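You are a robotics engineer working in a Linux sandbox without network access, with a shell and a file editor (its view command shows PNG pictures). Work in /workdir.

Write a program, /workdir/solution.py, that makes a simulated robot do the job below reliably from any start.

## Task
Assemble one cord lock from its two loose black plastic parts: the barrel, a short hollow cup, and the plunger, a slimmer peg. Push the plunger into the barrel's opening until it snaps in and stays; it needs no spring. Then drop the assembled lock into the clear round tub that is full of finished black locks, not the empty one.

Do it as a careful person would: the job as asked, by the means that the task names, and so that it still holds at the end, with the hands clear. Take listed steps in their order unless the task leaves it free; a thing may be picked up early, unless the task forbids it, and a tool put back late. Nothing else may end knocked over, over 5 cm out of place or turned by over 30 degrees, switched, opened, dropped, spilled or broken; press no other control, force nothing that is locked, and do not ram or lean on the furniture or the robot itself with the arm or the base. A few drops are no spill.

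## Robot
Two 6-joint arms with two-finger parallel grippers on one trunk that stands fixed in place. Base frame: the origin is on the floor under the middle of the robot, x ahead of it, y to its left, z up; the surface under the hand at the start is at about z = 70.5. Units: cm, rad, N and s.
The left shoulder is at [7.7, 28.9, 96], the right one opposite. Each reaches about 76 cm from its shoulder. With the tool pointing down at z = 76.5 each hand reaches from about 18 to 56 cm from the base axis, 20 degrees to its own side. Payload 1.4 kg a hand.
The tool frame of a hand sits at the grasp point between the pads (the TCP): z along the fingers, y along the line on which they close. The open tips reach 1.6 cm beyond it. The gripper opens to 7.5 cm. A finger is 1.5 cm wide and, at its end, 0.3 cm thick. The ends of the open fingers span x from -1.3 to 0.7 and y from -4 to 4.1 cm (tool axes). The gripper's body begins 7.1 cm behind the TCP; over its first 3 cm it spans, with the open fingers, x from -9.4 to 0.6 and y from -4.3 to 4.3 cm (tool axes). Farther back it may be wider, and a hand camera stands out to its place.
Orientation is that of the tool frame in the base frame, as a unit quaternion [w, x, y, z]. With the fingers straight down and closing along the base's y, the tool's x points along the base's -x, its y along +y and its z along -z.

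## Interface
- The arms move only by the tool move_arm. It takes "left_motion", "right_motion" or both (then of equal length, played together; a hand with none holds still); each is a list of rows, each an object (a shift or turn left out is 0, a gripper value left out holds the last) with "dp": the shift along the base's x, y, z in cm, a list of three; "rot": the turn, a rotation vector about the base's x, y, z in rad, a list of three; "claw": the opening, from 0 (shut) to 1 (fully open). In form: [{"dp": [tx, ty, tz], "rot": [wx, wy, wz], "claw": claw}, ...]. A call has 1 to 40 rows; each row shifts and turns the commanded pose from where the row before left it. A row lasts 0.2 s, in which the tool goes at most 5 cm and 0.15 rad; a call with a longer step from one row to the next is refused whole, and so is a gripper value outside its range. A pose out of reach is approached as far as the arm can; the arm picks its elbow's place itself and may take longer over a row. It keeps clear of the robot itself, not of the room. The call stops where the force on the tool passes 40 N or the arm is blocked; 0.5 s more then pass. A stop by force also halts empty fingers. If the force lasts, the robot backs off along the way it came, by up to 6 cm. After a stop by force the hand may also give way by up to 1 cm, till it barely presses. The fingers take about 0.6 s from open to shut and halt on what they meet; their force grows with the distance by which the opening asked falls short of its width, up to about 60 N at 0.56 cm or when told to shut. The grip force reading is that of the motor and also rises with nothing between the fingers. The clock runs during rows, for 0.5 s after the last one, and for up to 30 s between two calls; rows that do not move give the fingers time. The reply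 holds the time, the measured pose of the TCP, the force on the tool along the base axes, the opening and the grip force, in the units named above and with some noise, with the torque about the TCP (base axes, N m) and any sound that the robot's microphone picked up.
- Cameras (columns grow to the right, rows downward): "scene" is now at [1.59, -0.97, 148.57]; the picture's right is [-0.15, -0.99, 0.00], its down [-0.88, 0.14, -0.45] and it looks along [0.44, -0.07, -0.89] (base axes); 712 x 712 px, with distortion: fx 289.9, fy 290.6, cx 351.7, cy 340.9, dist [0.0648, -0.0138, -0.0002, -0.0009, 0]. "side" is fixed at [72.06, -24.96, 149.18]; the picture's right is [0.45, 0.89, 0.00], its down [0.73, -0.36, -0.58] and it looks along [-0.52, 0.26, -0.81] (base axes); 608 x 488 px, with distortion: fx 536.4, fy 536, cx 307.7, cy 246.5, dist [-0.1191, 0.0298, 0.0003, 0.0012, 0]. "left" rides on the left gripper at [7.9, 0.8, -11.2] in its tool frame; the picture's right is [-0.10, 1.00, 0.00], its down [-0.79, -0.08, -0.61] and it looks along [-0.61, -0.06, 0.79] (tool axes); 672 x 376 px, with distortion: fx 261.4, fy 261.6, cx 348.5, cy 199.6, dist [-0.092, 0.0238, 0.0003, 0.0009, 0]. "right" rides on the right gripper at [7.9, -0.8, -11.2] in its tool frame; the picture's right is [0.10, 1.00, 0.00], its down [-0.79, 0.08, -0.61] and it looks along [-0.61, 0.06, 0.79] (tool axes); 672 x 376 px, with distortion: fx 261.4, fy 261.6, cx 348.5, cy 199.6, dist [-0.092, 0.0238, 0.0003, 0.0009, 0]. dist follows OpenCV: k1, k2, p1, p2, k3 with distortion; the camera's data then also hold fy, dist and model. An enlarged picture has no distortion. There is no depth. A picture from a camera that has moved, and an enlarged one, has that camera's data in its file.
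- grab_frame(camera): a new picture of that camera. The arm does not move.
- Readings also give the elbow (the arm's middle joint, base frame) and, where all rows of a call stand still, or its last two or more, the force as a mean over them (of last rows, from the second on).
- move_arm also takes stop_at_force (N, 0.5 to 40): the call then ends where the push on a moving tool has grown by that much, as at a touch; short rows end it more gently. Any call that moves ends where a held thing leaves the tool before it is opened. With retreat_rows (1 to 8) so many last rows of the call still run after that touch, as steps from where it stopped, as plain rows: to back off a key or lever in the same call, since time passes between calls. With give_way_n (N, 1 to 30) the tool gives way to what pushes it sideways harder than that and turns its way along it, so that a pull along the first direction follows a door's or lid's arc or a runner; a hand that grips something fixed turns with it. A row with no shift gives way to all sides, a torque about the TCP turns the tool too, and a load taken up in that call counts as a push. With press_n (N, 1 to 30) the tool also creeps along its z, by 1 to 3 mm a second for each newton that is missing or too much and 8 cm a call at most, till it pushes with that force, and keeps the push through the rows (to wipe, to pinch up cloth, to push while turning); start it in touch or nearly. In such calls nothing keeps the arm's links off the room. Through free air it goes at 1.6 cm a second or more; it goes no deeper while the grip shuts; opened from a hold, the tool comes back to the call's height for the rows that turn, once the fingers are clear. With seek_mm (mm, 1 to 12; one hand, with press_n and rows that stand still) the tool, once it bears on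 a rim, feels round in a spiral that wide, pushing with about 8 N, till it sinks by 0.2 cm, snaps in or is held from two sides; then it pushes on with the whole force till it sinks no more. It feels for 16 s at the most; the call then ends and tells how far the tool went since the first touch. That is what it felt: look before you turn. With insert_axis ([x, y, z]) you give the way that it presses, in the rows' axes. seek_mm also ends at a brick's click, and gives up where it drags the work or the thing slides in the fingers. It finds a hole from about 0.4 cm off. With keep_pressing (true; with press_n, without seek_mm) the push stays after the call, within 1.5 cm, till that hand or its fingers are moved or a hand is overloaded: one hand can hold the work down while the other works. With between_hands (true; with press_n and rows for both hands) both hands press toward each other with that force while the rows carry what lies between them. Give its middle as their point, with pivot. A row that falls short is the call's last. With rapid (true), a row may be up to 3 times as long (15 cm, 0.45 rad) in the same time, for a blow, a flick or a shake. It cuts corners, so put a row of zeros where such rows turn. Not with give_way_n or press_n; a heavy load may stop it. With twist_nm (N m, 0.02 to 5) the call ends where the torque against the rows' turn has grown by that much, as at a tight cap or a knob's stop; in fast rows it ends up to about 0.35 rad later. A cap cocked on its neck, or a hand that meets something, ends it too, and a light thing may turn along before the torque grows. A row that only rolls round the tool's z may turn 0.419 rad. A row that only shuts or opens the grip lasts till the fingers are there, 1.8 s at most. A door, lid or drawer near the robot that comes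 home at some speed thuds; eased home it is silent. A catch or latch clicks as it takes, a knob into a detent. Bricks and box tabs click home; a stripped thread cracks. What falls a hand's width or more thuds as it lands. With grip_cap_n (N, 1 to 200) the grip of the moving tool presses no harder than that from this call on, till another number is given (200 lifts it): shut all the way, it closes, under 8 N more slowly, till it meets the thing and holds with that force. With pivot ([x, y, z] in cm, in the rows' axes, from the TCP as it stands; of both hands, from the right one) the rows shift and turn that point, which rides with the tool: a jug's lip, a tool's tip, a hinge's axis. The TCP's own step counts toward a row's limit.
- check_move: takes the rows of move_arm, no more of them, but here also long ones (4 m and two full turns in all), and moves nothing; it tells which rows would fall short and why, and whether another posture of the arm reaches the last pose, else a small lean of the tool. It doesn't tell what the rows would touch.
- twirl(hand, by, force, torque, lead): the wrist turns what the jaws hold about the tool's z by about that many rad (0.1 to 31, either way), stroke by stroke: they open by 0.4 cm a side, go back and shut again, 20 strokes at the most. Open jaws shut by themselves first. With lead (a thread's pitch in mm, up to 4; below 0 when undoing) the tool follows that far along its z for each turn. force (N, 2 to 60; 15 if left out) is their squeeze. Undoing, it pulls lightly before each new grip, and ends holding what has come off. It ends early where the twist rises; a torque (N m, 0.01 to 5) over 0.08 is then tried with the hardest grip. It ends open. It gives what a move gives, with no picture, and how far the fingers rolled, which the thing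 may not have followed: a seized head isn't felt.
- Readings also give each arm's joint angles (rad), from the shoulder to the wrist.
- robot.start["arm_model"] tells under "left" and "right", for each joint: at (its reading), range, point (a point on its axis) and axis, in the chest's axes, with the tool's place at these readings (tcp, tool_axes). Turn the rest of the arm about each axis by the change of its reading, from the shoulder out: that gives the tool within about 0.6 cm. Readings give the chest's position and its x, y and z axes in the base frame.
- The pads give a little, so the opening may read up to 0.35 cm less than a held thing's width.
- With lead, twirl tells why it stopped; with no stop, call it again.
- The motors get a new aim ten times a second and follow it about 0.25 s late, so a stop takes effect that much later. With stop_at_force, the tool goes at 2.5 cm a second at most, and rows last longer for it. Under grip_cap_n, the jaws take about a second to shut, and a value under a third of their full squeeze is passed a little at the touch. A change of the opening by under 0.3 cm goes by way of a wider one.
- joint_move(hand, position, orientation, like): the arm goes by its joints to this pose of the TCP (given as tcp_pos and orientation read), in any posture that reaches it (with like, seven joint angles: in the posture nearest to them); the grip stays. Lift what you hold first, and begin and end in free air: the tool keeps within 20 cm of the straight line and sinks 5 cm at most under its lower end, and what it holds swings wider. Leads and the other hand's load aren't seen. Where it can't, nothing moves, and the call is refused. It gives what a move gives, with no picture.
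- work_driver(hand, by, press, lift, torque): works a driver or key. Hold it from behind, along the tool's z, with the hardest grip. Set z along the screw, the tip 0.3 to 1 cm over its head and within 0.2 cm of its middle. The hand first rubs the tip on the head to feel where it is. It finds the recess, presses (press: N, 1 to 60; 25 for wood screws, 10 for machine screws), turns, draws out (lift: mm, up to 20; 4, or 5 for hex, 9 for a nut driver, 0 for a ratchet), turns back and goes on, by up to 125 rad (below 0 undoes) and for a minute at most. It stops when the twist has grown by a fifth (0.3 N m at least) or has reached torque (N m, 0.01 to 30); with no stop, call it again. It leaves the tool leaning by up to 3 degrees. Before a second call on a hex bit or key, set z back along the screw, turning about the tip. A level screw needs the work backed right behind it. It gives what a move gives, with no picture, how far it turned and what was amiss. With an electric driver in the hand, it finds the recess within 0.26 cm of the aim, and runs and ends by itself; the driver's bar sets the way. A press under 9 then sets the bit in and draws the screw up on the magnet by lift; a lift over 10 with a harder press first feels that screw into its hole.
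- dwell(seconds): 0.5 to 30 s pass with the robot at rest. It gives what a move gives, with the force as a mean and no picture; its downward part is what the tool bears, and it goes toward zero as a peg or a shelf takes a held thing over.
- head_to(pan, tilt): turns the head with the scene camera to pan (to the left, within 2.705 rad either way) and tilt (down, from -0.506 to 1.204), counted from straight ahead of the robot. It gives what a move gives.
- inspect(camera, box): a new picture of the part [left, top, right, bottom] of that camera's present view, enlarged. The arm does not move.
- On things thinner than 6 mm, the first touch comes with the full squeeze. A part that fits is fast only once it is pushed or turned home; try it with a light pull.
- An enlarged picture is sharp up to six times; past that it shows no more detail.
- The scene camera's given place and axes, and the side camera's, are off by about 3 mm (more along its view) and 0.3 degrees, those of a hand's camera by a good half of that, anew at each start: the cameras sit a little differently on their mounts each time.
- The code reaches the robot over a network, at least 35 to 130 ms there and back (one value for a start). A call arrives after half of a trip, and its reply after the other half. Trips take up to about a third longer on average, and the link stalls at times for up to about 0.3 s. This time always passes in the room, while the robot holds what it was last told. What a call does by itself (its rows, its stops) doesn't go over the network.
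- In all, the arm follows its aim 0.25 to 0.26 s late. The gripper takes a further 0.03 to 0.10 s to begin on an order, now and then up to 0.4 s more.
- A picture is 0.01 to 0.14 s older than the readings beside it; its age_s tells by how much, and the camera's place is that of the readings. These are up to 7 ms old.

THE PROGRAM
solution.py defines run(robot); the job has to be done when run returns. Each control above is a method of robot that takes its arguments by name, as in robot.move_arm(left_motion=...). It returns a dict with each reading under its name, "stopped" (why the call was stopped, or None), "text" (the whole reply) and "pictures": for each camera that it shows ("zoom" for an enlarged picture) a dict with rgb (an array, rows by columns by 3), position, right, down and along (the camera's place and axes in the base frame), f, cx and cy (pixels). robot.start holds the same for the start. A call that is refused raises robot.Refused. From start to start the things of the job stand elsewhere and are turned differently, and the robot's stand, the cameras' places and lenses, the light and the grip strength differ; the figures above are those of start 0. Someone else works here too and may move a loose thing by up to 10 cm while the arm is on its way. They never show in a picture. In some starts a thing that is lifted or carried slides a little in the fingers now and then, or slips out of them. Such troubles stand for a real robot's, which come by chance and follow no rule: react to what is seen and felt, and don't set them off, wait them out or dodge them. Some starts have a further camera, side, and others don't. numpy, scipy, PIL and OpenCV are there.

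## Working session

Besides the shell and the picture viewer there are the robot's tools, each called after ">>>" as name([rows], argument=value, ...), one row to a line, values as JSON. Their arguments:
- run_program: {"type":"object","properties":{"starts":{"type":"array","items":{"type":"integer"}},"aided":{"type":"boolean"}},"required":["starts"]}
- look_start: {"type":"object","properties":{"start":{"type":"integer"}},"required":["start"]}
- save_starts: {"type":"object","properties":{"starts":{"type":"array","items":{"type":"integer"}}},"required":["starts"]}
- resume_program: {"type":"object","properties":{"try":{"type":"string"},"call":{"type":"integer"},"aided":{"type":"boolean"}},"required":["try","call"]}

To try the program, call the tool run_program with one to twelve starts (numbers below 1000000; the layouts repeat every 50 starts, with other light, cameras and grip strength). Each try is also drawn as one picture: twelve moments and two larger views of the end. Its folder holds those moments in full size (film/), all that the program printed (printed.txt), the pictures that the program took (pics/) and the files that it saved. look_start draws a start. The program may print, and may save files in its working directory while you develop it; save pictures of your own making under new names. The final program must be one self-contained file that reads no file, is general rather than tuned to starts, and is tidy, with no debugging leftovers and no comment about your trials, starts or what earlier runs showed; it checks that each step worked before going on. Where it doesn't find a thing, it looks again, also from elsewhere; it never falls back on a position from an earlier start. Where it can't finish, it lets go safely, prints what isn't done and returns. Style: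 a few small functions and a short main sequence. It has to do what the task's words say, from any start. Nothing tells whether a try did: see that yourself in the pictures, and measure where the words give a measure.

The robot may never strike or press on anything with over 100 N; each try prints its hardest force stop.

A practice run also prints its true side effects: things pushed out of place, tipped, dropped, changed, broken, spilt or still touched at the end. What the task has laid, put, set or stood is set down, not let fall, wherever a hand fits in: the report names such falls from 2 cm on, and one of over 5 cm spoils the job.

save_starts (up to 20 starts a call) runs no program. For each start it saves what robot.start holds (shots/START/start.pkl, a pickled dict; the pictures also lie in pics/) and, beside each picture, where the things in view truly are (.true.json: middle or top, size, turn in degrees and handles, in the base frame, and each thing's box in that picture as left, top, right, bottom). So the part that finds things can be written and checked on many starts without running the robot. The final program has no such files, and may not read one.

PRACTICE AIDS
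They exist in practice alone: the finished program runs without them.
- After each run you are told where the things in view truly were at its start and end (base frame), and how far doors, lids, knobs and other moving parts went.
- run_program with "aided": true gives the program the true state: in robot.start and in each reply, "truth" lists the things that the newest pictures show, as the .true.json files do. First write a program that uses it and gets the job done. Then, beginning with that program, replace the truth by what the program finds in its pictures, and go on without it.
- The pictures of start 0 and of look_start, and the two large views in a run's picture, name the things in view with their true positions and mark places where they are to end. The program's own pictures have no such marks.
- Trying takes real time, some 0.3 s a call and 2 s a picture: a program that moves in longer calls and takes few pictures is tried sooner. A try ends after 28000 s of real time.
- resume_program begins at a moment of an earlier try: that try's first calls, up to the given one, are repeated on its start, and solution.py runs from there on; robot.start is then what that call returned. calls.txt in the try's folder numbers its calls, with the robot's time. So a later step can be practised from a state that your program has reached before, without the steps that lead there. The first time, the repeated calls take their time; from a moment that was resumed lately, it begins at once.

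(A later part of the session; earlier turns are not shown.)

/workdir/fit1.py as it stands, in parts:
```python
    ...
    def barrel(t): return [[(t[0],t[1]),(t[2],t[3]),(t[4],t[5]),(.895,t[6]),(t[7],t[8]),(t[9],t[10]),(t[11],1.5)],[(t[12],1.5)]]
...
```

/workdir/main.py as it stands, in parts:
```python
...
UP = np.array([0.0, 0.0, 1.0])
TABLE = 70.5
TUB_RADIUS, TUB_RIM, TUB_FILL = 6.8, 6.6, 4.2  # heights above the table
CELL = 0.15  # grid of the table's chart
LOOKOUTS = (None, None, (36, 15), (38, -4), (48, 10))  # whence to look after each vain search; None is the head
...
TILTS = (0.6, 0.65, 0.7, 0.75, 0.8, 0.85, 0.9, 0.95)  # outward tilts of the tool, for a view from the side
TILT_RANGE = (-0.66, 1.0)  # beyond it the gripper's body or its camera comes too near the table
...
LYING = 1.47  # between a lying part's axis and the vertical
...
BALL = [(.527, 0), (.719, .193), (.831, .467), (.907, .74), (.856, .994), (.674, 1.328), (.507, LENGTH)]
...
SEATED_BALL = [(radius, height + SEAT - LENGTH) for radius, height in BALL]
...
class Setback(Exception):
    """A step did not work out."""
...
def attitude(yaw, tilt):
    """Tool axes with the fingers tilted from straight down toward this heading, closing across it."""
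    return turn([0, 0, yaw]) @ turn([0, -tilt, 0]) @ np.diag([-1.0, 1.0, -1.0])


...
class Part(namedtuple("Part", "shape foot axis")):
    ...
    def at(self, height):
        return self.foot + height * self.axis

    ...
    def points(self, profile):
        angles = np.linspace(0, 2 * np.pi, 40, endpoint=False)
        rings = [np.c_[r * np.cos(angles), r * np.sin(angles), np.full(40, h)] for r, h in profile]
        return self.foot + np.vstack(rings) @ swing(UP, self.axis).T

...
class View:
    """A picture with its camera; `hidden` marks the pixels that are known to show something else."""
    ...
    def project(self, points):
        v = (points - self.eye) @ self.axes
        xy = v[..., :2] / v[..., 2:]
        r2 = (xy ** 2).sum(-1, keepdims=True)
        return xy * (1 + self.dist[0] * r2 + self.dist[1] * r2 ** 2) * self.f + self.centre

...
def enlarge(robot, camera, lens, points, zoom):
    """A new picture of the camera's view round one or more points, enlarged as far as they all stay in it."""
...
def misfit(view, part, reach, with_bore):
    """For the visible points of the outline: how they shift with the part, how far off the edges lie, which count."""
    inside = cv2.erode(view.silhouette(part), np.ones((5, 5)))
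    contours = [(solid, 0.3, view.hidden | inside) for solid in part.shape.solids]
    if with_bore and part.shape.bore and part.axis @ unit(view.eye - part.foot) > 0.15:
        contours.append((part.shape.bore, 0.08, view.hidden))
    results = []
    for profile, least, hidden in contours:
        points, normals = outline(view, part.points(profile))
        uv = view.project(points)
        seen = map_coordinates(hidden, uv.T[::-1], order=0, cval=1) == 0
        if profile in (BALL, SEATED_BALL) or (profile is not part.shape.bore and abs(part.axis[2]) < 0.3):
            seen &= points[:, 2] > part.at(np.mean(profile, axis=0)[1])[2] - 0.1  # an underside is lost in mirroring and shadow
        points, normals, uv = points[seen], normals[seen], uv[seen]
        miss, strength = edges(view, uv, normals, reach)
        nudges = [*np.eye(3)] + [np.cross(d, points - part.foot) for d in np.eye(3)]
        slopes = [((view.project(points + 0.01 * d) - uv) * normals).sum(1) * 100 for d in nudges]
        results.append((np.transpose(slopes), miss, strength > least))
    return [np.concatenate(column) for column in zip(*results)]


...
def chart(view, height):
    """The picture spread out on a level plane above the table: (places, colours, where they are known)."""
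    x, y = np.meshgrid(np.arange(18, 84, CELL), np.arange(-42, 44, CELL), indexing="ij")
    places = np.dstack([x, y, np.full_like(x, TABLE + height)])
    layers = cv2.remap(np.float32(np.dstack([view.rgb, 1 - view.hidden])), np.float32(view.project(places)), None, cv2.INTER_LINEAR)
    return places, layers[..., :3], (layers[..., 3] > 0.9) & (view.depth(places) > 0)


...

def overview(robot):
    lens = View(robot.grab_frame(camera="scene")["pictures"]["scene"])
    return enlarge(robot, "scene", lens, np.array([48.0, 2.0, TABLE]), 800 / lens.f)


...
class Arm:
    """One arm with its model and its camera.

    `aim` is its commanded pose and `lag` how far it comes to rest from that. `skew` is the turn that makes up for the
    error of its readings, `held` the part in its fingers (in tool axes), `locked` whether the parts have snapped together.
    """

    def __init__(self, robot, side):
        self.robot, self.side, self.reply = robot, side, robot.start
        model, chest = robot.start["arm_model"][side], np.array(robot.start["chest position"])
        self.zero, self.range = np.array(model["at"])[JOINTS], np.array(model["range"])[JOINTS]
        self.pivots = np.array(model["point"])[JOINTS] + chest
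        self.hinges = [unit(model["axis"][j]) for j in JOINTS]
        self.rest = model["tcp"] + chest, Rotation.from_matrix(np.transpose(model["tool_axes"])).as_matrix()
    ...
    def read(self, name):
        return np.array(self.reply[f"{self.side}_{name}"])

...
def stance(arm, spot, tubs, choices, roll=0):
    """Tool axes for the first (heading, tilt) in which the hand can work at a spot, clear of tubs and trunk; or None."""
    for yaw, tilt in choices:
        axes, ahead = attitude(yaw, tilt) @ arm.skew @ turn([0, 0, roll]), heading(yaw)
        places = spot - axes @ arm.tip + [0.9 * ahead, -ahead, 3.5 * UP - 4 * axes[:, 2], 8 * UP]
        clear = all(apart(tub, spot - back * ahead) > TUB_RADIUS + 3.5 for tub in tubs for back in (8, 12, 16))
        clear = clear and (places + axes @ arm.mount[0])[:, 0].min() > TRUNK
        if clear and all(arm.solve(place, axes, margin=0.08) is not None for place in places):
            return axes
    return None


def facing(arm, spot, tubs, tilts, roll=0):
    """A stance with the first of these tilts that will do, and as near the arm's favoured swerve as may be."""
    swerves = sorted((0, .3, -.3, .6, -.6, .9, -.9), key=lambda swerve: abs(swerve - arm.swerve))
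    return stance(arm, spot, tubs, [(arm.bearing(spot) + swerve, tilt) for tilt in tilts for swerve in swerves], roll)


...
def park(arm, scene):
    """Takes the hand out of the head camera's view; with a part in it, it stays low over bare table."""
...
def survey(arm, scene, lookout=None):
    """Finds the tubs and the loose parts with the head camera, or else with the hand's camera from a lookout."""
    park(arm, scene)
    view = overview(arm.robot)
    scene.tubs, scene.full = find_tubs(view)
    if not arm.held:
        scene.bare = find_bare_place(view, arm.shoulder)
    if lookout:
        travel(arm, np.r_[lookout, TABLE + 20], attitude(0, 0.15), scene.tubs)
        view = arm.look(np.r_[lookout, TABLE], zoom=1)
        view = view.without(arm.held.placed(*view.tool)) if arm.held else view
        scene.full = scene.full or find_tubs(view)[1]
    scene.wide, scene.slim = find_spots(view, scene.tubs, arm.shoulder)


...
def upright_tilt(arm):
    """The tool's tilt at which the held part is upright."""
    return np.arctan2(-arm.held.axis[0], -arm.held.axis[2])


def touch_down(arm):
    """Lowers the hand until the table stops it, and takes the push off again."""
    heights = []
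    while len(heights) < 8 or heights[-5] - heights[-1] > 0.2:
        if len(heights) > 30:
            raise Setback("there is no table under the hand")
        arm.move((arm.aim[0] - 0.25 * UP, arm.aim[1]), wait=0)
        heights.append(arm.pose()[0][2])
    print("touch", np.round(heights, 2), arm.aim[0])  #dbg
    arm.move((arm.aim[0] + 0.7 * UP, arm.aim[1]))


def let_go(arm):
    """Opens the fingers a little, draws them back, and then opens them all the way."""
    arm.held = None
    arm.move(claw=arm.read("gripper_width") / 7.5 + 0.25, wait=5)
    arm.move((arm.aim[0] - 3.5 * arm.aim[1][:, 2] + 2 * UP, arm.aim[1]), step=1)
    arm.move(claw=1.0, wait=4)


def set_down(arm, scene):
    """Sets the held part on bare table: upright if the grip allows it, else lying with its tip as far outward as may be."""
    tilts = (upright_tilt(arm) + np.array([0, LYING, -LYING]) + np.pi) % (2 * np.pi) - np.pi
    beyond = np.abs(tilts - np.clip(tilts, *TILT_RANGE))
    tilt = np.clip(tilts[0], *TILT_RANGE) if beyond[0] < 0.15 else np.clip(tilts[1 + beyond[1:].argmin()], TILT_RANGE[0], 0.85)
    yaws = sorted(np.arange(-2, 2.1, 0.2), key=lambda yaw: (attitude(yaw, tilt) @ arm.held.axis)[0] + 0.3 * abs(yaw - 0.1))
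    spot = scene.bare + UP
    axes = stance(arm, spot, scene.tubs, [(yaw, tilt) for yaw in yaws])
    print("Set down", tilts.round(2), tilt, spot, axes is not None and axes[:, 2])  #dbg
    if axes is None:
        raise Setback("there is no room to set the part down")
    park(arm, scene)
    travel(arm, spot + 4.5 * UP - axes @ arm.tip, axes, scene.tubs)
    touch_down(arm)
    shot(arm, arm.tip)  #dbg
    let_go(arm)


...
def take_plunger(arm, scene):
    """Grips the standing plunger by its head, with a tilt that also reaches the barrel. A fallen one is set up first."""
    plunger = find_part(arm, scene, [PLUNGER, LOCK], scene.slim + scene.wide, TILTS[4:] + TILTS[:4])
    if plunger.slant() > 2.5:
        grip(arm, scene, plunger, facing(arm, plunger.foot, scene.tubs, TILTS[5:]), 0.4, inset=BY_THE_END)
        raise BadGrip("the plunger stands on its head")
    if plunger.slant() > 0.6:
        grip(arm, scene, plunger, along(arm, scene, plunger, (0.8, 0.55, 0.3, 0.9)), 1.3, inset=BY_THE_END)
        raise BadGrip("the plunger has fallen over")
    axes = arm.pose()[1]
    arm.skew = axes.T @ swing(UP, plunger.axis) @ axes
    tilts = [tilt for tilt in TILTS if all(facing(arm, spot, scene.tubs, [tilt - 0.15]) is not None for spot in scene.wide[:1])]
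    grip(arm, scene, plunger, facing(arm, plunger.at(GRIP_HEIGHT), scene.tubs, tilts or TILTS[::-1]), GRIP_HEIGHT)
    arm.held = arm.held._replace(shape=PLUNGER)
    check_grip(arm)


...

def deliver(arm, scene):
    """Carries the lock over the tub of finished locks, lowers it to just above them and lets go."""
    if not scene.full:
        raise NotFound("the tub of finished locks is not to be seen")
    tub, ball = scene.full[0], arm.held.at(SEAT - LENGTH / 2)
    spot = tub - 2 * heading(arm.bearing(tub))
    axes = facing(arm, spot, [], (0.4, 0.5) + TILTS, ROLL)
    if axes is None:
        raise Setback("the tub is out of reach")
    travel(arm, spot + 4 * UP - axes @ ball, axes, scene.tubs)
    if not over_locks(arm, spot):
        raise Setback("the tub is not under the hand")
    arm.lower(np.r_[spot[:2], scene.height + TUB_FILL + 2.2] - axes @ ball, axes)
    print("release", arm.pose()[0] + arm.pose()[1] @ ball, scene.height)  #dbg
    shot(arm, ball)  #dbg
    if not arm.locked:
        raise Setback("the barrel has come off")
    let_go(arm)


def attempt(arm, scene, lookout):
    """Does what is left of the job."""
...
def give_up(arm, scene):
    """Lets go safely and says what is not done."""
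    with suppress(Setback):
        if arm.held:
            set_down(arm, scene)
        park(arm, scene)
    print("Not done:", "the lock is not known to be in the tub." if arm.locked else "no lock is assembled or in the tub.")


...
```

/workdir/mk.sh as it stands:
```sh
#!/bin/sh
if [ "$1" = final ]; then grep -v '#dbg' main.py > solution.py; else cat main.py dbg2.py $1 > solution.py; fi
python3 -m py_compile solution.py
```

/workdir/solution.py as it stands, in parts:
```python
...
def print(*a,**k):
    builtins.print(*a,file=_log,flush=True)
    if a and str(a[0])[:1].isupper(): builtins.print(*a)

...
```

```bash
cd /workdir && python3 - <<'E'
s=open('main.py').read()
def rep(a,b):
    global s
    assert s.count(a)==1,(a,s.count(a))
    s=s.replace(a,b)
rep('''def overview(robot):
    lens = View(robot.grab_frame(camera="scene")["pictures"]["scene"])
    return enlarge(robot, "scene", lens, np.array([48.0, 2.0, TABLE]), 800 / lens.f)
''','''def head_view(robot, point, focus):
    """The head camera's picture round a point, enlarged to this focal length."""
    lens = View(robot.grab_frame(camera="scene")["pictures"]["scene"])
    return enlarge(robot, "scene", lens, point, focus / lens.f)
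''')
rep("view = overview(arm.robot)","view = head_view(arm.robot, WORKPLACE, 800)")
rep("TABLE = 70.5\n","TABLE = 70.5\nWORKPLACE = np.array([48.0, 2.0, TABLE])  # the middle of the head camera's search\n")
rep('''def deliver(arm, scene):''','''def let_settle(robot, tub):
    """Waits until the head camera sees nothing move in the tub."""
    after = head_view(robot, tub - 2 * UP, 1700)
    for _ in range(8):
        robot.dwell(seconds=15)
        before, after = after, head_view(robot, tub - 2 * UP, 1700)
        print("Settle %.2f" % np.abs(cv2.GaussianBlur(after.light - before.light, (0, 0), 2.5)).max())  #dbg
        if np.abs(cv2.GaussianBlur(after.light - before.light, (0, 0), 2.5)).max() < 0.6:
            return


def deliver(arm, scene):''')
rep('''        raise Setback("the barrel has come off")
    let_go(arm)
''','''        raise Setback("the barrel has come off")
    let_go(arm)
    park(arm, scene)
    let_settle(arm.robot, tub)
''')
# long lines
rep('''        if profile in (BALL, SEATED_BALL) or (profile is not part.shape.bore and abs(part.axis[2]) < 0.3):
            seen &= points[:, 2] > part.at(np.mean(profile, axis=0)[1])[2] - 0.1  # an underside is lost in mirroring and shadow
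''','''        if profile in (BALL, SEATED_BALL) or (profile is not part.shape.bore and abs(part.axis[2]) < 0.3):
            middle = part.at(np.mean(profile, axis=0)[1])
            seen &= points[:, 2] > middle[2] - 0.1  # an underside is lost in mirroring and shadow
''')
rep('''    layers = cv2.remap(np.float32(np.dstack([view.rgb, 1 - view.hidden])), np.float32(view.project(places)), None, cv2.INTER_LINEAR)
''','''    layers = np.float32(np.dstack([view.rgb, 1 - view.hidden]))
    layers = cv2.remap(layers, np.float32(view.project(places)), None, cv2.INTER_LINEAR)
''')
rep('''    `aim` is its commanded pose and `lag` how far it comes to rest from that. `skew` is the turn that makes up for the
    error of its readings, `held` the part in its fingers (in tool axes), `locked` whether the parts have snapped together.
''','''    `aim` is its commanded pose and `lag` how far it comes to rest from that. `skew` is the turn that makes up for the
    error of its readings. `held` is the part in its fingers, in tool axes; `locked` tells whether the parts are joined.
''')
rep('''"""Tool axes for the first (heading, tilt) in which the hand can work at a spot, clear of tubs and trunk; or None."""''',
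    '''"""Tool axes for the first (heading, tilt) that lets the hand work at a spot, clear of tubs and trunk; or None."""''')
rep('''    """Sets the held part on bare table: upright if the grip allows it, else lying with its tip as far outward as may be."""
    tilts = (upright_tilt(arm) + np.array([0, LYING, -LYING]) + np.pi) % (2 * np.pi) - np.pi
    beyond = np.abs(tilts - np.clip(tilts, *TILT_RANGE))
    tilt = np.clip(tilts[0], *TILT_RANGE) if beyond[0] < 0.15 else np.clip(tilts[1 + beyond[1:].argmin()], TILT_RANGE[0], 0.85)
    yaws = sorted(np.arange(-2, 2.1, 0.2), key=lambda yaw: (attitude(yaw, tilt) @ arm.held.axis)[0] + 0.3 * abs(yaw - 0.1))
    spot = scene.bare + UP
    axes = stance(arm, spot, scene.tubs, [(yaw, tilt) for yaw in yaws])
    print("Set down", tilts.round(2), tilt, spot, axes is not None and axes[:, 2])  #dbg
''','''    """Sets the held part on bare table, with its tip as far outward as may be."""
    spot, tilt = scene.bare + UP, resting_tilt(arm)
    yaws = sorted(np.arange(-2, 2.1, 0.2),
                  key=lambda yaw: (attitude(yaw, tilt) @ arm.held.axis)[0] + 0.3 * abs(yaw - 0.1))
    axes = stance(arm, spot, scene.tubs, [(yaw, tilt) for yaw in yaws])
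    print("Set down", tilt, spot, axes is not None and axes[:, 2])  #dbg
''')
rep('''def touch_down(arm):''','''def resting_tilt(arm):
    """The tool's tilt at which the held part will stand, if the grip allows it, or else lie."""
    tilts = (upright_tilt(arm) + np.array([0, LYING, -LYING]) + np.pi) % (2 * np.pi) - np.pi
    beyond = np.abs(tilts - np.clip(tilts, *TILT_RANGE))
    if beyond[0] < 0.15:
        return np.clip(tilts[0], *TILT_RANGE)
    return np.clip(tilts[1 + beyond[1:].argmin()], TILT_RANGE[0], 0.85)


def touch_down(arm):''')
rep('''    """Grips the standing plunger by its head, with a tilt that also reaches the barrel. A fallen one is set up first."""''',
    '''    """Grips the standing plunger by its head, with a tilt that also reaches the barrel; sets a fallen one up first."""''')
rep('''    tilts = [tilt for tilt in TILTS if all(facing(arm, spot, scene.tubs, [tilt - 0.15]) is not None for spot in scene.wide[:1])]
''','''    tilts = [tilt for tilt in TILTS
             if all(facing(arm, spot, scene.tubs, [tilt - 0.15]) is not None for spot in scene.wide[:1])]
''')
rep('''    print("Not done:", "the lock is not known to be in the tub." if arm.locked else "no lock is assembled or in the tub.")
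''','''    print("Not done:", "the lock is not known to be in the tub." if arm.locked else "no lock is assembled.")
''')
open('main.py','w').write(s)
E
./mk.sh final; awk 'length>120{print FILENAME": "FNR": "length}' solution.py; ./mk.sh; grep -v "^ m" runs/056_start5009/log.txt | cut -c1-150 | head -40
```

```text
tip [ 0.12  0.04 -0.32] 0.00019733570080272822
spot [35.7   9.6  71.25] core -1.55 flank -1.46 around -0.04
spot [59.1  -5.1  71.25] core -1.35 flank -0.58 around 0.02
grip miss [ 0.03  0.14 -1.14] calls 7
grip miss [-0.04  0.2  -0.04] calls 11
grip miss [0.1  0.05 0.07] calls 16
 held [1.12 0.   1.88] [-0.65  0.   -0.76] width 0.94 h 0.75
Set down [ 0.7   2.17 -0.77] 0.7018283583918934 [42.3  27.15 71.5 ] [ 0.64  0.11 -0.76]
touch [77.13 77.14 76.92 76.55 76.37 76.18 75.87 75.51 75.3  75.   74.78 74.57 74.34 74.05 73.86 73.53 73.23 72.89 72.73 72.73 72.71 72.69 72.67] [41.
Trying again: the plunger sits too deep in the fingers.
spot [35.7   9.6  71.25] core -1.55 flank -1.46 around -0.04
spot [42.9  27.   71.25] core -1.45 flank -0.73 around -0.06
grip miss [ 0.06  0.06 -0.86] calls 54
grip miss [-0.02  0.09 -0.  ] calls 59
 held [ 1.28 -0.    2.13] [-0.56  0.02 -0.83] width 0.92 h 1.04
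 held [ 1.28 -0.    2.13] [-0.57  0.02 -0.82] width 0.92 h 1.05
lean 0.3
 held [ 1.28 -0.01  2.14] [-0.57  0.02 -0.82] width 0.92 h 1.05
entry ahead 1.969 radial 0.372 side 0.017 calls 64 [ 1.28 -0.01  2.14]
 held [ 1.29 -0.    2.12] [-0.58  0.01 -0.81] width 0.92 h 1.04
entry ahead 0.473 radial 0.004 side 0.088 calls 70 [ 1.29 -0.    2.12]
 held [ 1.29 -0.    2.11] [-0.59  0.01 -0.81] width 0.92 h 1.04
entry ahead 0.467 radial 0.004 side 0.088 calls 71 [ 1.29 -0.    2.11]
 held [ 1.3 -0.   2.1] [-0.59  0.01 -0.81] width 0.92 h 1.04
entry ahead 0.396 radial 0.009 side 0.076 calls 73 [ 1.3 -0.   2.1]
 held [ 1.32 -0.    2.07] [-0.58  0.02 -0.81] width 0.92 h 1.02
entry ahead 0.241 radial -0.002 side -0.056 calls 75 [ 1.32 -0.    2.07]
 held [1.31 0.   2.09] [-0.58  0.01 -0.82] width 0.92 h 1.03
entry ahead 0.236 radial -0.046 side -0.051 calls 76 [1.31 0.   2.09]
 held [ 1.31 -0.    2.08] [-0.57  0.01 -0.82] width 0.92 h 1.02
entry ahead 0.250 radial -0.017 side -0.037 calls 77 [ 1.31 -0.    2.08]
depth 0.615 far -0.286 aside 0.022 share 0.93 angle 10.9 [ 0.04  0.   -0.05]
heard snap 129.7
depth 0.703 far -0.012 aside 0.002 share 0.60 angle 0.5 [-0.01 -0.    0.03]
pressed 3 [-1.4 -1.3  1. ] True
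depth 0.708 far -0.091 aside 0.001 share 0.62 angle 0.1 [ 0.03  0.   -0.03]
heap 0.9988532110091743 872 [18.85 58.98] 193.5
release [ 37.13 -10.69  77.53] 70.67953097160091
Done: the lock is in the tub of finished locks.
```

>>> run_program(starts=[5001,5010,5011,5012,5013,5014,5015,5016,5017,5018,5019,5020])

```text
start 5001: the program ran to its end; ended at 262 s after 152 calls; force stops 0; side effects: none; picture: runs/060_start5001/film.png
truly, at the start (base frame, cm): lock barrel middle [66.6, 3.7, 71.2], turned 132.0 degrees; tub of cord locks middle [41.3, -19.6, 73.8], turned -46.0 degrees
truly, at the end (base frame, cm): lock barrel middle [42.4, -15.4, 74.4], turned 74.0 degrees; tub of cord locks middle [41.3, -19.6, 73.8], turned -46.0 degrees; bag of springs middle [45.4, -45.2, 71.7]; tally count key middle [50.6, -67.7, 72.6], slid to -0.0 (shut 0.0, open 0.2); tally counter middle [52.0, -68.5, 71.5], turned -90.0 degrees
truly, parts that move: tally count key slides from 0 (shut) to 2 (open) mm: -0 at the start, -0 to -0 on the way, -0 at the end; tally reset key slides from 0 (shut) to 2 (open) mm: -0 at the start, -0 to -0 on the way, -0 at the end; kitchen scale tare button slides from 0 (shut) to 2 (open) mm: -0 at the start, -0 to -0 on the way, -0 at the end; lock spring coils slides from 0 (shut) to 7 (open) mm: 0 at the start, 0 to 0 on the way, 0 at the end
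Settle 2.05
Settle 2.04
Settle 4.75
Settle 4.06
Settle 3.26
Settle 1.85
Settle 1.44
Settle 0.94
Done: the lock is in the tub of finished locks.

start 5010: the program ran to its end; ended at 109 s after 79 calls; force stops 0; side effects: none; picture: runs/060_start5010/film.png
truly, at the start (base frame, cm): lock barrel middle [46.5, 2.6, 71.2], turned -172.0 degrees; tub of cord locks middle [37.2, -10.6, 73.8], turned -151.0 degrees; bag of springs middle [35.4, -40.2, 71.7]; empty clear tub middle [56.2, -15.5, 73.8], turned -90.0 degrees; lock plunger middle [54.5, 0.0, 71.2], turned -90.0 degrees; kitchen scale tare button middle [56.9, -39.0, 72.4], slid to -0.0 (shut 0.0, open 0.2); kitchen scale middle [65.5, -33.5, 71.4], turned -90.0 degrees
truly, at the end (base frame, cm): lock barrel middle [39.5, -7.4, 75.2], turned 113.0 degrees; tub of cord locks middle [37.2, -10.6, 73.8], turned -151.0 degrees; bag of springs middle [35.4, -40.2, 71.7]; tally count key middle [40.6, -62.7, 72.6], slid to -0.0 (shut 0.0, open 0.2); tally counter middle [42.0, -63.5, 71.5], turned -90.0 degrees
truly, parts that move: kitchen scale tare button slides from 0 (shut) to 2 (open) mm: -0 at the start, -0 to -0 on the way, -0 at the end; tally count key slides from 0 (shut) to 2 (open) mm: -0 at the start, -0 to -0 on the way, -0 at the end; tally reset key slides from 0 (shut) to 2 (open) mm: -0 at the start, -0 to -0 on the way, -0 at the end; lock spring coils slides from 0 (shut) to 7 (open) mm: 0 at the start, 0 to 0 on the way, 0 at the end
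Settle 0.55
Done: the lock is in the tub of finished locks.

start 5011: the program ran to its end; ended at 101 s after 72 calls; force stops 0; side effects: none; picture: runs/060_start5011/film.png
truly, at the start (base frame, cm): lock barrel middle [51.2, 7.7, 71.2], turned 156.0 degrees; tub of cord locks middle [37.9, -16.4, 73.8], turned 19.0 degrees
truly, at the end (base frame, cm): lock barrel middle [35.5, -13.9, 75.0], turned 33.0 degrees; tub of cord locks middle [37.9, -16.4, 73.8], turned 19.0 degrees; bag of springs middle [40.4, -40.2, 71.7]; tally count key middle [45.6, -62.7, 72.6], slid to -0.0 (shut 0.0, open 0.2); tally counter middle [47.0, -63.5, 71.5], turned -90.0 degrees
truly, parts that move: tally count key slides from 0 (shut) to 2 (open) mm: -0 at the start, -0 to -0 on the way, -0 at the end; tally reset key slides from 0 (shut) to 2 (open) mm: -0 at the start, -0 to -0 on the way, -0 at the end; kitchen scale tare button slides from 0 (shut) to 2 (open) mm: -0 at the start, -0 to -0 on the way, -0 at the end; lock spring coils slides from 0 (shut) to 7 (open) mm: 0 at the start, 0 to 0 on the way, 0 at the end
Settle 0.40
Done: the lock is in the tub of finished locks.

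start 5012: the program ran to its end; ended at 110 s after 80 calls; force stops 0; side effects: none; picture: runs/060_start5012/film.png
truly, at the start (base frame, cm): lock barrel middle [34.3, 6.9, 71.2], turned -176.0 degrees; tub of cord locks middle [35.0, -11.9, 73.8], turned -75.0 degrees; bag of springs middle [40.4, -40.2, 71.7]; empty clear tub middle [61.2, -15.5, 73.8], turned -90.0 degrees; lock plunger middle [59.5, 0.0, 71.2], turned -90.0 degrees
truly, at the end (base frame, cm): lock barrel middle [33.4, -8.8, 75.2], turned 106.0 degrees; tub of cord locks middle [35.0, -11.9, 73.8], turned -75.0 degrees; bag of springs middle [40.4, -40.2, 71.7]; tally count key middle [45.6, -62.7, 72.6], slid to -0.0 (shut 0.0, open 0.2); tally counter middle [47.0, -63.5, 71.5], turned -90.0 degrees
truly, parts that move: tally count key slides from 0 (shut) to 2 (open) mm: -0 at the start, -0 to -0 on the way, -0 at the end; tally reset key slides from 0 (shut) to 2 (open) mm: -0 at the start, -0 to -0 on the way, -0 at the end; kitchen scale tare button slides from 0 (shut) to 2 (open) mm: -0 at the start, -0 to -0 on the way, -0 at the end; lock spring coils slides from 0 (shut) to 7 (open) mm: 0 at the start, 0 to 0 on the way, 0 at the end
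Settle 0.52
Done: the lock is in the tub of finished locks.

start 5013: the program ran to its end; ended at 125 s after 103 calls; force stops 0; side effects: none; picture: runs/060_start5013/film.png
truly, at the start (base frame, cm): lock barrel middle [53.2, 26.4, 71.2], turned 99.0 degrees; tub of cord locks middle [39.7, -10.4, 73.8], turned -114.0 degrees; bag of springs middle [40.4, -35.2, 71.7]
truly, at the end (base frame, cm): lock barrel middle [39.8, -9.7, 75.5], turned -21.0 degrees; tub of cord locks middle [39.7, -10.4, 73.8], turned -114.0 degrees; tally count key middle [45.6, -57.7, 72.6], slid to -0.0 (shut 0.0, open 0.2); bag of springs middle [40.4, -35.2, 71.7]; tally counter middle [47.0, -58.5, 71.5], turned -90.0 degrees
truly, parts that move: tally count key slides from 0 (shut) to 2 (open) mm: -0 at the start, -0 to -0 on the way, -0 at the end; tally reset key slides from 0 (shut) to 2 (open) mm: -0 at the start, -0 to -0 on the way, -0 at the end; kitchen scale tare button slides from 0 (shut) to 2 (open) mm: -0 at the start, -0 to -0 on the way, -0 at the end; lock spring coils slides from 0 (shut) to 7 (open) mm: 0 at the start, 0 to 0 on the way, 0 at the end
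Settle 0.19
Done: the lock is in the tub of finished locks.

start 5014: the program ran to its end; ended at 113 s after 72 calls; force stops 0; side effects: none; picture: runs/060_start5014/film.png
truly, at the start (base frame, cm): lock barrel middle [55.9, 10.3, 71.2], turned -125.0 degrees; tub of cord locks middle [36.8, -11.6, 73.8], turned 121.0 degrees; empty clear tub middle [56.2, -10.5, 73.8], turned -90.0 degrees; lock plunger middle [54.5, 5.0, 71.2], turned -90.0 degrees; bag of springs middle [35.4, -35.2, 71.7]; kitchen scale tare button middle [56.9, -34.0, 72.4], slid to -0.0 (shut 0.0, open 0.2)
truly, at the end (base frame, cm): lock barrel middle [34.3, -7.3, 74.5], turned -29.0 degrees; tub of cord locks middle [36.8, -11.6, 73.8], turned 121.0 degrees; tally count key middle [40.6, -57.7, 72.6], slid to -0.0 (shut 0.0, open 0.2); bag of springs middle [35.4, -35.2, 71.7]; tally reset key middle [41.8, -59.9, 72.6], slid to -0.0 (shut 0.0, open 0.2); tally counter middle [42.0, -58.5, 71.5], turned -90.0 degrees
truly, parts that move: kitchen scale tare button slides from 0 (shut) to 2 (open) mm: -0 at the start, -0 to -0 on the way, -0 at the end; tally count key slides from 0 (shut) to 2 (open) mm: -0 at the start, -0 to -0 on the way, -0 at the end; tally reset key slides from 0 (shut) to 2 (open) mm: -0 at the start, -0 to -0 on the way, -0 at the end; press counter reset key slides from 0 (shut) to 2 (open) mm: -0 at the start, -0 to -0 on the way, -0 at the end; lock spring coils slides from 0 (shut) to 7 (open) mm: 0 at the start, 0 to 0 on the way, 0 at the end
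Trying again: no barrel is to be seen within reach.
Settle 0.33
Done: the lock is in the tub of finished locks.

start 5015: the program ran to its end; ended at 104 s after 68 calls; force stops 0; side effects: none; picture: runs/060_start5015/film.png
truly, at the start (base frame, cm): lock barrel middle [55.2, 2.4, 71.2], turned -102.0 degrees; tub of cord locks middle [46.2, -16.1, 73.8], turned 86.0 degrees; bag of springs middle [40.4, -40.2, 71.7]; empty clear tub middle [61.2, -15.5, 73.8], turned -90.0 degrees; lock plunger middle [59.5, 0.0, 71.2], turned -90.0 degrees
truly, at the end (base frame, cm): lock barrel middle [45.9, -12.4, 74.2], turned 172.0 degrees; tub of cord locks middle [46.2, -16.1, 73.8], turned 86.0 degrees; bag of springs middle [40.4, -40.2, 71.7]; tally count key middle [45.6, -62.7, 72.6], slid to -0.0 (shut 0.0, open 0.2); tally counter middle [47.0, -63.5, 71.5], turned -90.0 degrees
truly, parts that move: tally count key slides from 0 (shut) to 2 (open) mm: -0 at the start, -0 to -0 on the way, -0 at the end; tally reset key slides from 0 (shut) to 2 (open) mm: -0 at the start, -0 to -0 on the way, -0 at the end; kitchen scale tare button slides from 0 (shut) to 2 (open) mm: -0 at the start, -0 to -0 on the way, -0 at the end; lock spring coils slides from 0 (shut) to 7 (open) mm: 0 at the start, 0 to 0 on the way, 0 at the end
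Settle 0.33
Done: the lock is in the tub of finished locks.

start 5016: the program ran to its end; ended at 127 s after 98 calls; force stops 0; side effects: none; picture: runs/060_start5016/film.png
truly, at the start (base frame, cm): lock barrel middle [44.7, -7.4, 71.2], turned 24.0 degrees; tub of cord locks middle [40.6, -25.1, 73.8], turned 32.0 degrees; bag of springs middle [40.4, -45.2, 71.7]; empty clear tub middle [61.2, -20.5, 73.8], turned -90.0 degrees; kitchen scale tare button middle [61.9, -44.0, 72.4], slid to -0.0 (shut 0.0, open 0.2); lock plunger middle [59.5, -5.0, 71.2], turned -90.0 degrees; kitchen scale middle [70.5, -38.5, 71.4], turned -90.0 degrees
truly, at the end (base frame, cm): lock barrel middle [39.8, -23.7, 75.2], turned -84.0 degrees; tub of cord locks middle [40.6, -25.1, 73.8], turned 32.0 degrees; bag of springs middle [40.4, -45.2, 71.7]; lock plunger middle [39.5, -23.9, 75.9], turned 148.0 degrees; tally count key middle [45.6, -67.7, 72.6], slid to -0.0 (shut 0.0, open 0.2); tally reset key middle [46.8, -69.9, 72.6], slid to -0.0 (shut 0.0, open 0.2); tally counter middle [47.0, -68.5, 71.5], turned -90.0 degrees
truly, parts that move: kitchen scale tare button slides from 0 (shut) to 2 (open) mm: -0 at the start, -0 to -0 on the way, -0 at the end; tally count key slides from 0 (shut) to 2 (open) mm: -0 at the start, -0 to -0 on the way, -0 at the end; tally reset key slides from 0 (shut) to 2 (open) mm: -0 at the start, -0 to -0 on the way, -0 at the end; lock spring coils slides from 0 (shut) to 7 (open) mm: 0 at the start, 0 to 0 on the way, 0 at the end
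Settle 0.60
Done: the lock is in the tub of finished locks.

start 5017: the program ran to its end; ended at 105 s after 68 calls; force stops 0; side effects: none; picture: runs/060_start5017/film.png
truly, at the start (base frame, cm): lock barrel middle [42.4, 20.0, 71.2], turned 0.0 degrees; tub of cord locks middle [45.8, -20.7, 73.8], turned -176.0 degrees; bag of springs middle [40.4, -40.2, 71.7]; empty clear tub middle [61.2, -15.5, 73.8], turned -90.0 degrees; lock plunger middle [59.5, 0.0, 71.2], turned -90.0 degrees; kitchen scale tare button middle [61.9, -39.0, 72.4], slid to -0.0 (shut 0.0, open 0.2)
truly, at the end (base frame, cm): lock barrel middle [43.3, -18.2, 75.0], turned -89.0 degrees; tub of cord locks middle [45.8, -20.7, 73.8], turned -176.0 degrees; bag of springs middle [40.4, -40.2, 71.7]; tally count key middle [45.6, -62.7, 72.6], slid to -0.0 (shut 0.0, open 0.2); tally counter middle [47.0, -63.5, 71.5], turned -90.0 degrees; lock plunger middle [42.6, -18.1, 75.4], turned -134.0 degrees
truly, parts that move: kitchen scale tare button slides from 0 (shut) to 2 (open) mm: -0 at the start, -0 to -0 on the way, -0 at the end; tally count key slides from 0 (shut) to 2 (open) mm: -0 at the start, -0 to -0 on the way, -0 at the end; tally reset key slides from 0 (shut) to 2 (open) mm: -0 at the start, -0 to -0 on the way, -0 at the end; lock spring coils slides from 0 (shut) to 7 (open) mm: 0 at the start, 0 to 0 on the way, 0 at the end
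Settle 0.34
Done: the lock is in the tub of finished locks.

start 5018: the program ran to its end; ended at 110 s after 90 calls; force stops 0; side effects: none; picture: runs/060_start5018/film.png
truly, at the start (base frame, cm): lock barrel middle [50.8, 5.6, 71.2], turned -117.0 degrees; tub of cord locks middle [45.9, -10.3, 73.8], turned 131.0 degrees; bag of springs middle [45.4, -35.2, 71.7]; lock plunger middle [64.5, 5.0, 71.2], turned -90.0 degrees
truly, at the end (base frame, cm): lock barrel middle [43.0, -7.2, 74.3], turned 179.0 degrees; tub of cord locks middle [45.9, -10.3, 73.8], turned 131.0 degrees; bag of springs middle [45.4, -35.2, 71.7]; tally count key middle [50.6, -57.7, 72.6], slid to -0.0 (shut 0.0, open 0.2); tally counter middle [52.0, -58.5, 71.5], turned -90.0 degrees
truly, parts that move: tally count key slides from 0 (shut) to 2 (open) mm: -0 at the start, -0 to -0 on the way, -0 at the end; tally reset key slides from 0 (shut) to 2 (open) mm: -0 at the start, -0 to -0 on the way, -0 at the end; lock spring coils slides from 0 (shut) to 7 (open) mm: 0 at the start, 0 to 0 on the way, 0 at the end; kitchen scale tare button slides from 0 (shut) to 2 (open) mm: -0 at the start, -0 to -0 on the way, -0 at the end
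Settle 0.16
Done: the lock is in the tub of finished locks.

start 5019: the program ran to its end; ended at 104 s after 75 calls; force stops 0; side effects: none; picture: runs/060_start5019/film.png
truly, at the start (base frame, cm): lock barrel middle [33.2, 17.6, 71.2], turned -94.0 degrees; tub of cord locks middle [31.6, -13.7, 73.8], turned -136.0 degrees; empty clear tub middle [56.2, -15.5, 73.8], turned -90.0 degrees; lock plunger middle [54.5, 0.0, 71.2], turned -90.0 degrees; bag of springs middle [35.4, -40.2, 71.7]
truly, at the end (base frame, cm): lock barrel middle [29.4, -12.6, 75.3], turned 175.0 degrees; tub of cord locks middle [31.6, -13.7, 73.8], turned -136.0 degrees; bag of springs middle [35.4, -40.2, 71.7]; tally count key middle [40.6, -62.7, 72.6], slid to -0.0 (shut 0.0, open 0.2); tally counter middle [42.0, -63.5, 71.5], turned -90.0 degrees; lock plunger middle [29.0, -12.8, 75.9], turned 172.0 degrees; kitchen scale tare button middle [56.9, -39.0, 72.4], slid to -0.0 (shut 0.0, open 0.2)
truly, parts that move: tally count key slides from 0 (shut) to 2 (open) mm: -0 at the start, -0 to -0 on the way, -0 at the end; tally reset key slides from 0 (shut) to 2 (open) mm: -0 at the start, -0 to -0 on the way, -0 at the end; kitchen scale tare button slides from 0 (shut) to 2 (open) mm: -0 at the start, -0 to -0 on the way, -0 at the end; lock spring coils slides from 0 (shut) to 7 (open) mm: 0 at the start, 0 to 0 on the way, 0 at the end
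Settle 0.39
Done: the lock is in the tub of finished locks.

start 5020: the program ran to its end; ended at 178 s after 146 calls; force stops 0; side effects: none; picture: runs/060_start5020/film.png
truly, at the start (base frame, cm): lock barrel middle [60.2, 8.4, 71.2], turned 85.0 degrees; tub of cord locks middle [39.1, -9.5, 73.8], turned 145.0 degrees; empty clear tub middle [61.2, -15.5, 73.8], turned -90.0 degrees; bag of springs middle [40.4, -40.2, 71.7]; lock plunger middle [59.5, 0.0, 71.2], turned -90.0 degrees
truly, at the end (base frame, cm): lock barrel middle [35.8, -7.7, 74.2], turned 43.0 degrees; tub of cord locks middle [39.1, -9.5, 73.8], turned 145.0 degrees; bag of springs middle [40.4, -40.2, 71.7]; tally count key middle [45.6, -62.7, 72.6], slid to -0.0 (shut 0.0, open 0.2); tally counter middle [47.0, -63.5, 71.5], turned -90.0 degrees
truly, parts that move: tally count key slides from 0 (shut) to 2 (open) mm: -0 at the start, -0 to -0 on the way, -0 at the end; kitchen scale tare button slides from 0 (shut) to 2 (open) mm: -0 at the start, -0 to -0 on the way, -0 at the end; lock spring coils slides from 0 (shut) to 7 (open) mm: 0 at the start, 0 to 0 on the way, 0 at the end
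Settle 3.08
Settle 0.52
Done: the lock is in the tub of finished locks.
```

```bash
cd /workdir && grep -v "^ held" runs/060_start5014/log.txt | cut -c1-150 | head -22; echo; grep -v "^ m\|^ held" runs/060_start5020/log.txt | cut -c1-150; ls runs/060_start5001/pics | grep zoom.png | tail -11 | tr '\n' ' '; f=$(ls runs/060_start5001/pics/*zoom.png | tail -10 | head -9); python3 - $f <<'E'
import sys,cv2,numpy as np
ims=[(255*(cv2.imread(f)[160:560,160:560]/255.)**.55).astype(np.uint8) for f in sys.argv[1:]]
cv2.imwrite('/tmp/a.png',np.vstack([np.hstack(ims[i:i+3]) for i in (0,3,6)]))
E
```

```text
tip [-0.08 -0.31 -0.44] 0.0031945427842302865
spot [54.45  5.25 71.25] core -1.39 flank -0.62 around -0.03
spot [55.5  10.5  71.25] core -1.59 flank -1.30 around -0.53
 m1 0.99 plunger [54.63  3.87 71.64] [-0.7  1.2 57.3] score 1.139 margin 0.200
 m2 0.92 plunger [54.53  3.67 71.35] [-1.7  1.4 57.3] score 1.072 
 m3 0.88 plunger [54.39  3.79 71.42] [-3.   2.1 57.2] score 1.109 
grip miss [-0.55  0.11 -1.44] calls 7
 m4 0.82 plunger [54.34  3.84 71.41] [-2.9  2.3 57.2] score 1.088 
grip miss [-0.07  0.03 -0.07] calls 10
 m5 1.00 plunger [53.84  4.06 73.95] [-0.   2.5 57.2] score 1.141 
 m6 1.00 plunger [53.83  4.07 73.96] [ 0.3  2.6 57.2] score 1.140 
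 m7 0.73 plunger [57.49 10.38 70.31] [46.7 32.7  5.5] score 0.448 margin 0.059
 m8 0.00 score 0.000 
Trying again: no barrel is to be seen within reach.
spot [62.1   4.5  71.25] core -1.55 flank -1.38 around -0.04
spot [40.2  34.35 71.25] core -1.55 flank -1.41 around -1.19
 m9 0.00 score 0.000 
 m10 1.00 plunger [38.78 31.72 74.09] [-0.4  1.  57.3] score 1.163 
 m11 1.00 barrel [62.76  3.16 71.61] [-0.9  0.9 57.3] score 1.115 margin 0.094
lean 0.3
 m12 0.94 barrel [62.27  3.08 71.73] [-2.   2.4 57.2] score 1.079 
 m13 1.00 plunger [63.25  3.11 73.98] [-16.    8.3  54.4] score 1.168 

tip [ 0.08  0.07 -0.14] 0.012166408652101661
spot [58.8  -0.3  71.25] core -1.39 flank -0.50 around 0.01
spot [60.    8.1  71.25] core -1.59 flank -1.46 around -0.73
grip miss [-0.25  0.36 -1.64] calls 7
grip miss [ 0.04  0.06 -0.04] calls 11
lean 0.3
entry ahead 0.371 radial -0.926 side 0.074 calls 16 [1.24 0.01 2.38]
entry ahead 0.407 radial -0.652 side -0.458 calls 23 [1.25 0.01 2.37]
entry ahead 0.756 radial 0.192 side -0.371 calls 26 [1.26 0.01 2.35]
entry ahead 0.743 radial 0.201 side -0.170 calls 43 [1.26 0.01 2.36]
entry ahead -0.019 radial -0.211 side -0.082 calls 47 [1.28 0.01 2.32]
entry ahead 0.248 radial -0.195 side -0.053 calls 54 [1.26 0.01 2.34]
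entry ahead 0.572 radial -0.109 side 0.020 calls 67 [1.26 0.01 2.34]
entry ahead 0.744 radial 0.080 side 0.015 calls 69 [1.26 0.01 2.35]
entry ahead 0.786 radial 0.176 side 0.014 calls 70 [1.27 0.01 2.34]
entry ahead 0.805 radial 0.125 side -0.012 calls 87 [1.27 0.02 2.34]
entry ahead 0.589 radial -0.016 side -0.013 calls 92 [1.28 0.02 2.33]
depth 0.653 far -0.497 aside -0.020 share 0.95 angle 8.4 [ 0.11  0.01 -0.17]
depth 0.635 far -0.353 aside -0.023 share 0.90 angle 0.1 [ 0.08  0.01 -0.13]
heard snap 118.3
pressed 4 [-0.7  0.2  4.6] True
depth 0.729 far -0.324 aside -0.006 share 0.70 angle 0.3 [ 0.1   0.01 -0.15]
heap 1.0 874 [18.03 47.82] 174.4375
release [37.42 -8.54 77.  ] 70.45377232775736
Settle 3.08
Settle 0.52
Done: the lock is in the tub of finished locks.
138_zoom.png 146_zoom.png 150_zoom.png 154_zoom.png 158_zoom.png 162_zoom.png 166_zoom.png 170_zoom.png 174_zoom.png 178_zoom.png 181_zoom.png 
```

View /tmp/a.png

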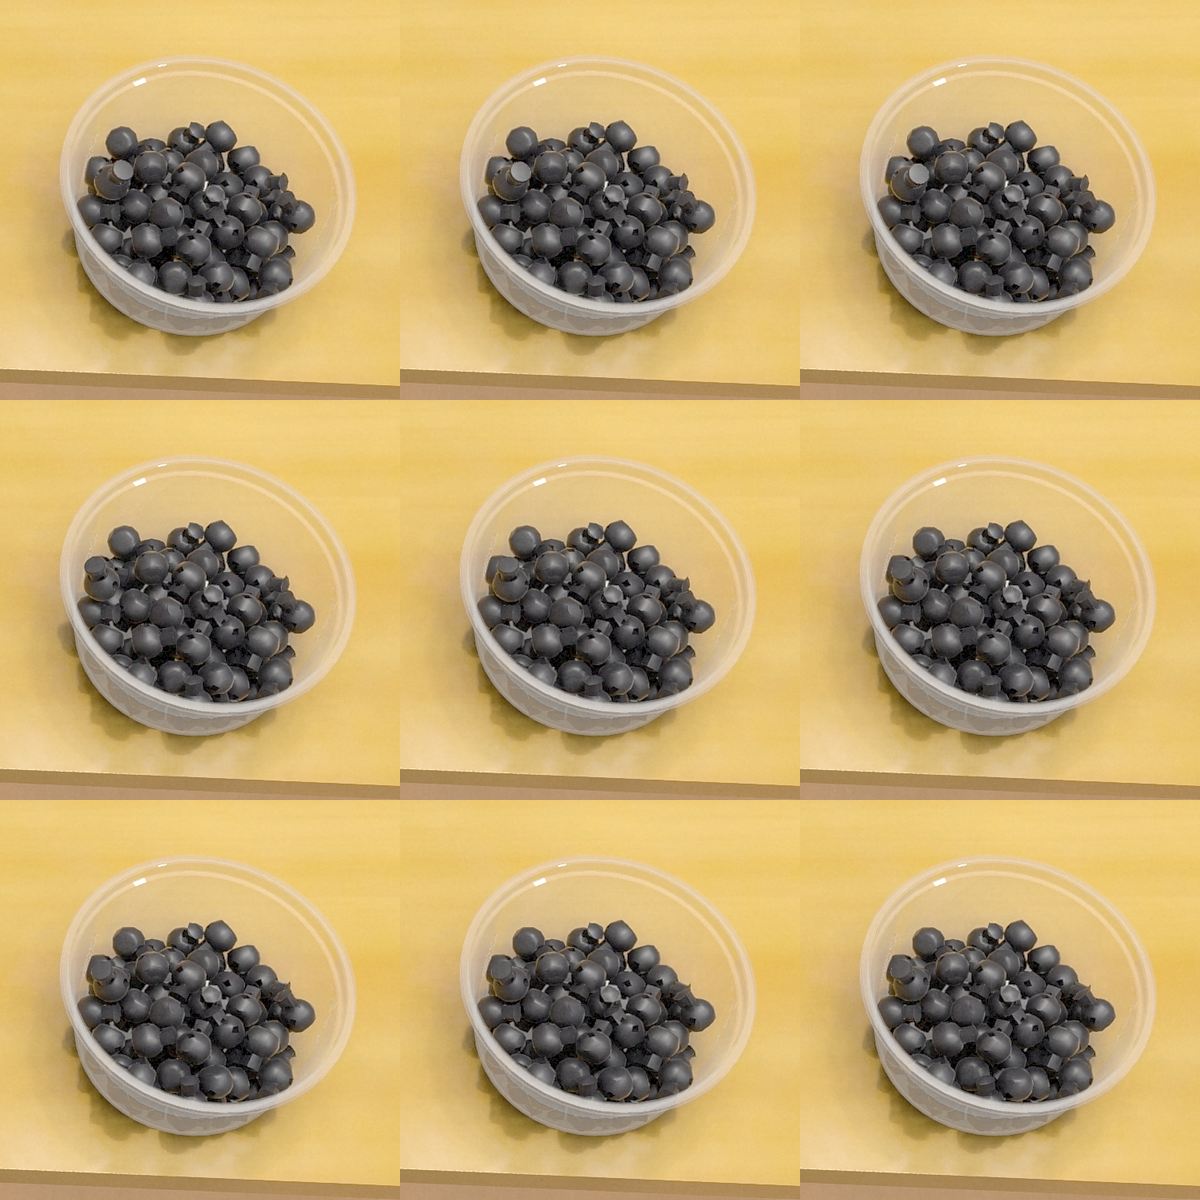

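```bash
cd /workdir && python3 - <<'E'
s=open('main.py').read()
def rep(a,b):
    global s
    assert s.count(a)==1,(a,s.count(a))
    s=s.replace(a,b)
rep('''    for _ in range(8):
        robot.dwell''','''    for _ in range(20):
        robot.dwell''')
rep("2.5)).max() < 0.6:","2.5)).max() < 0.8:")
open('main.py','w').write(s)
E
./mk.sh
```

```text
(no output)
```

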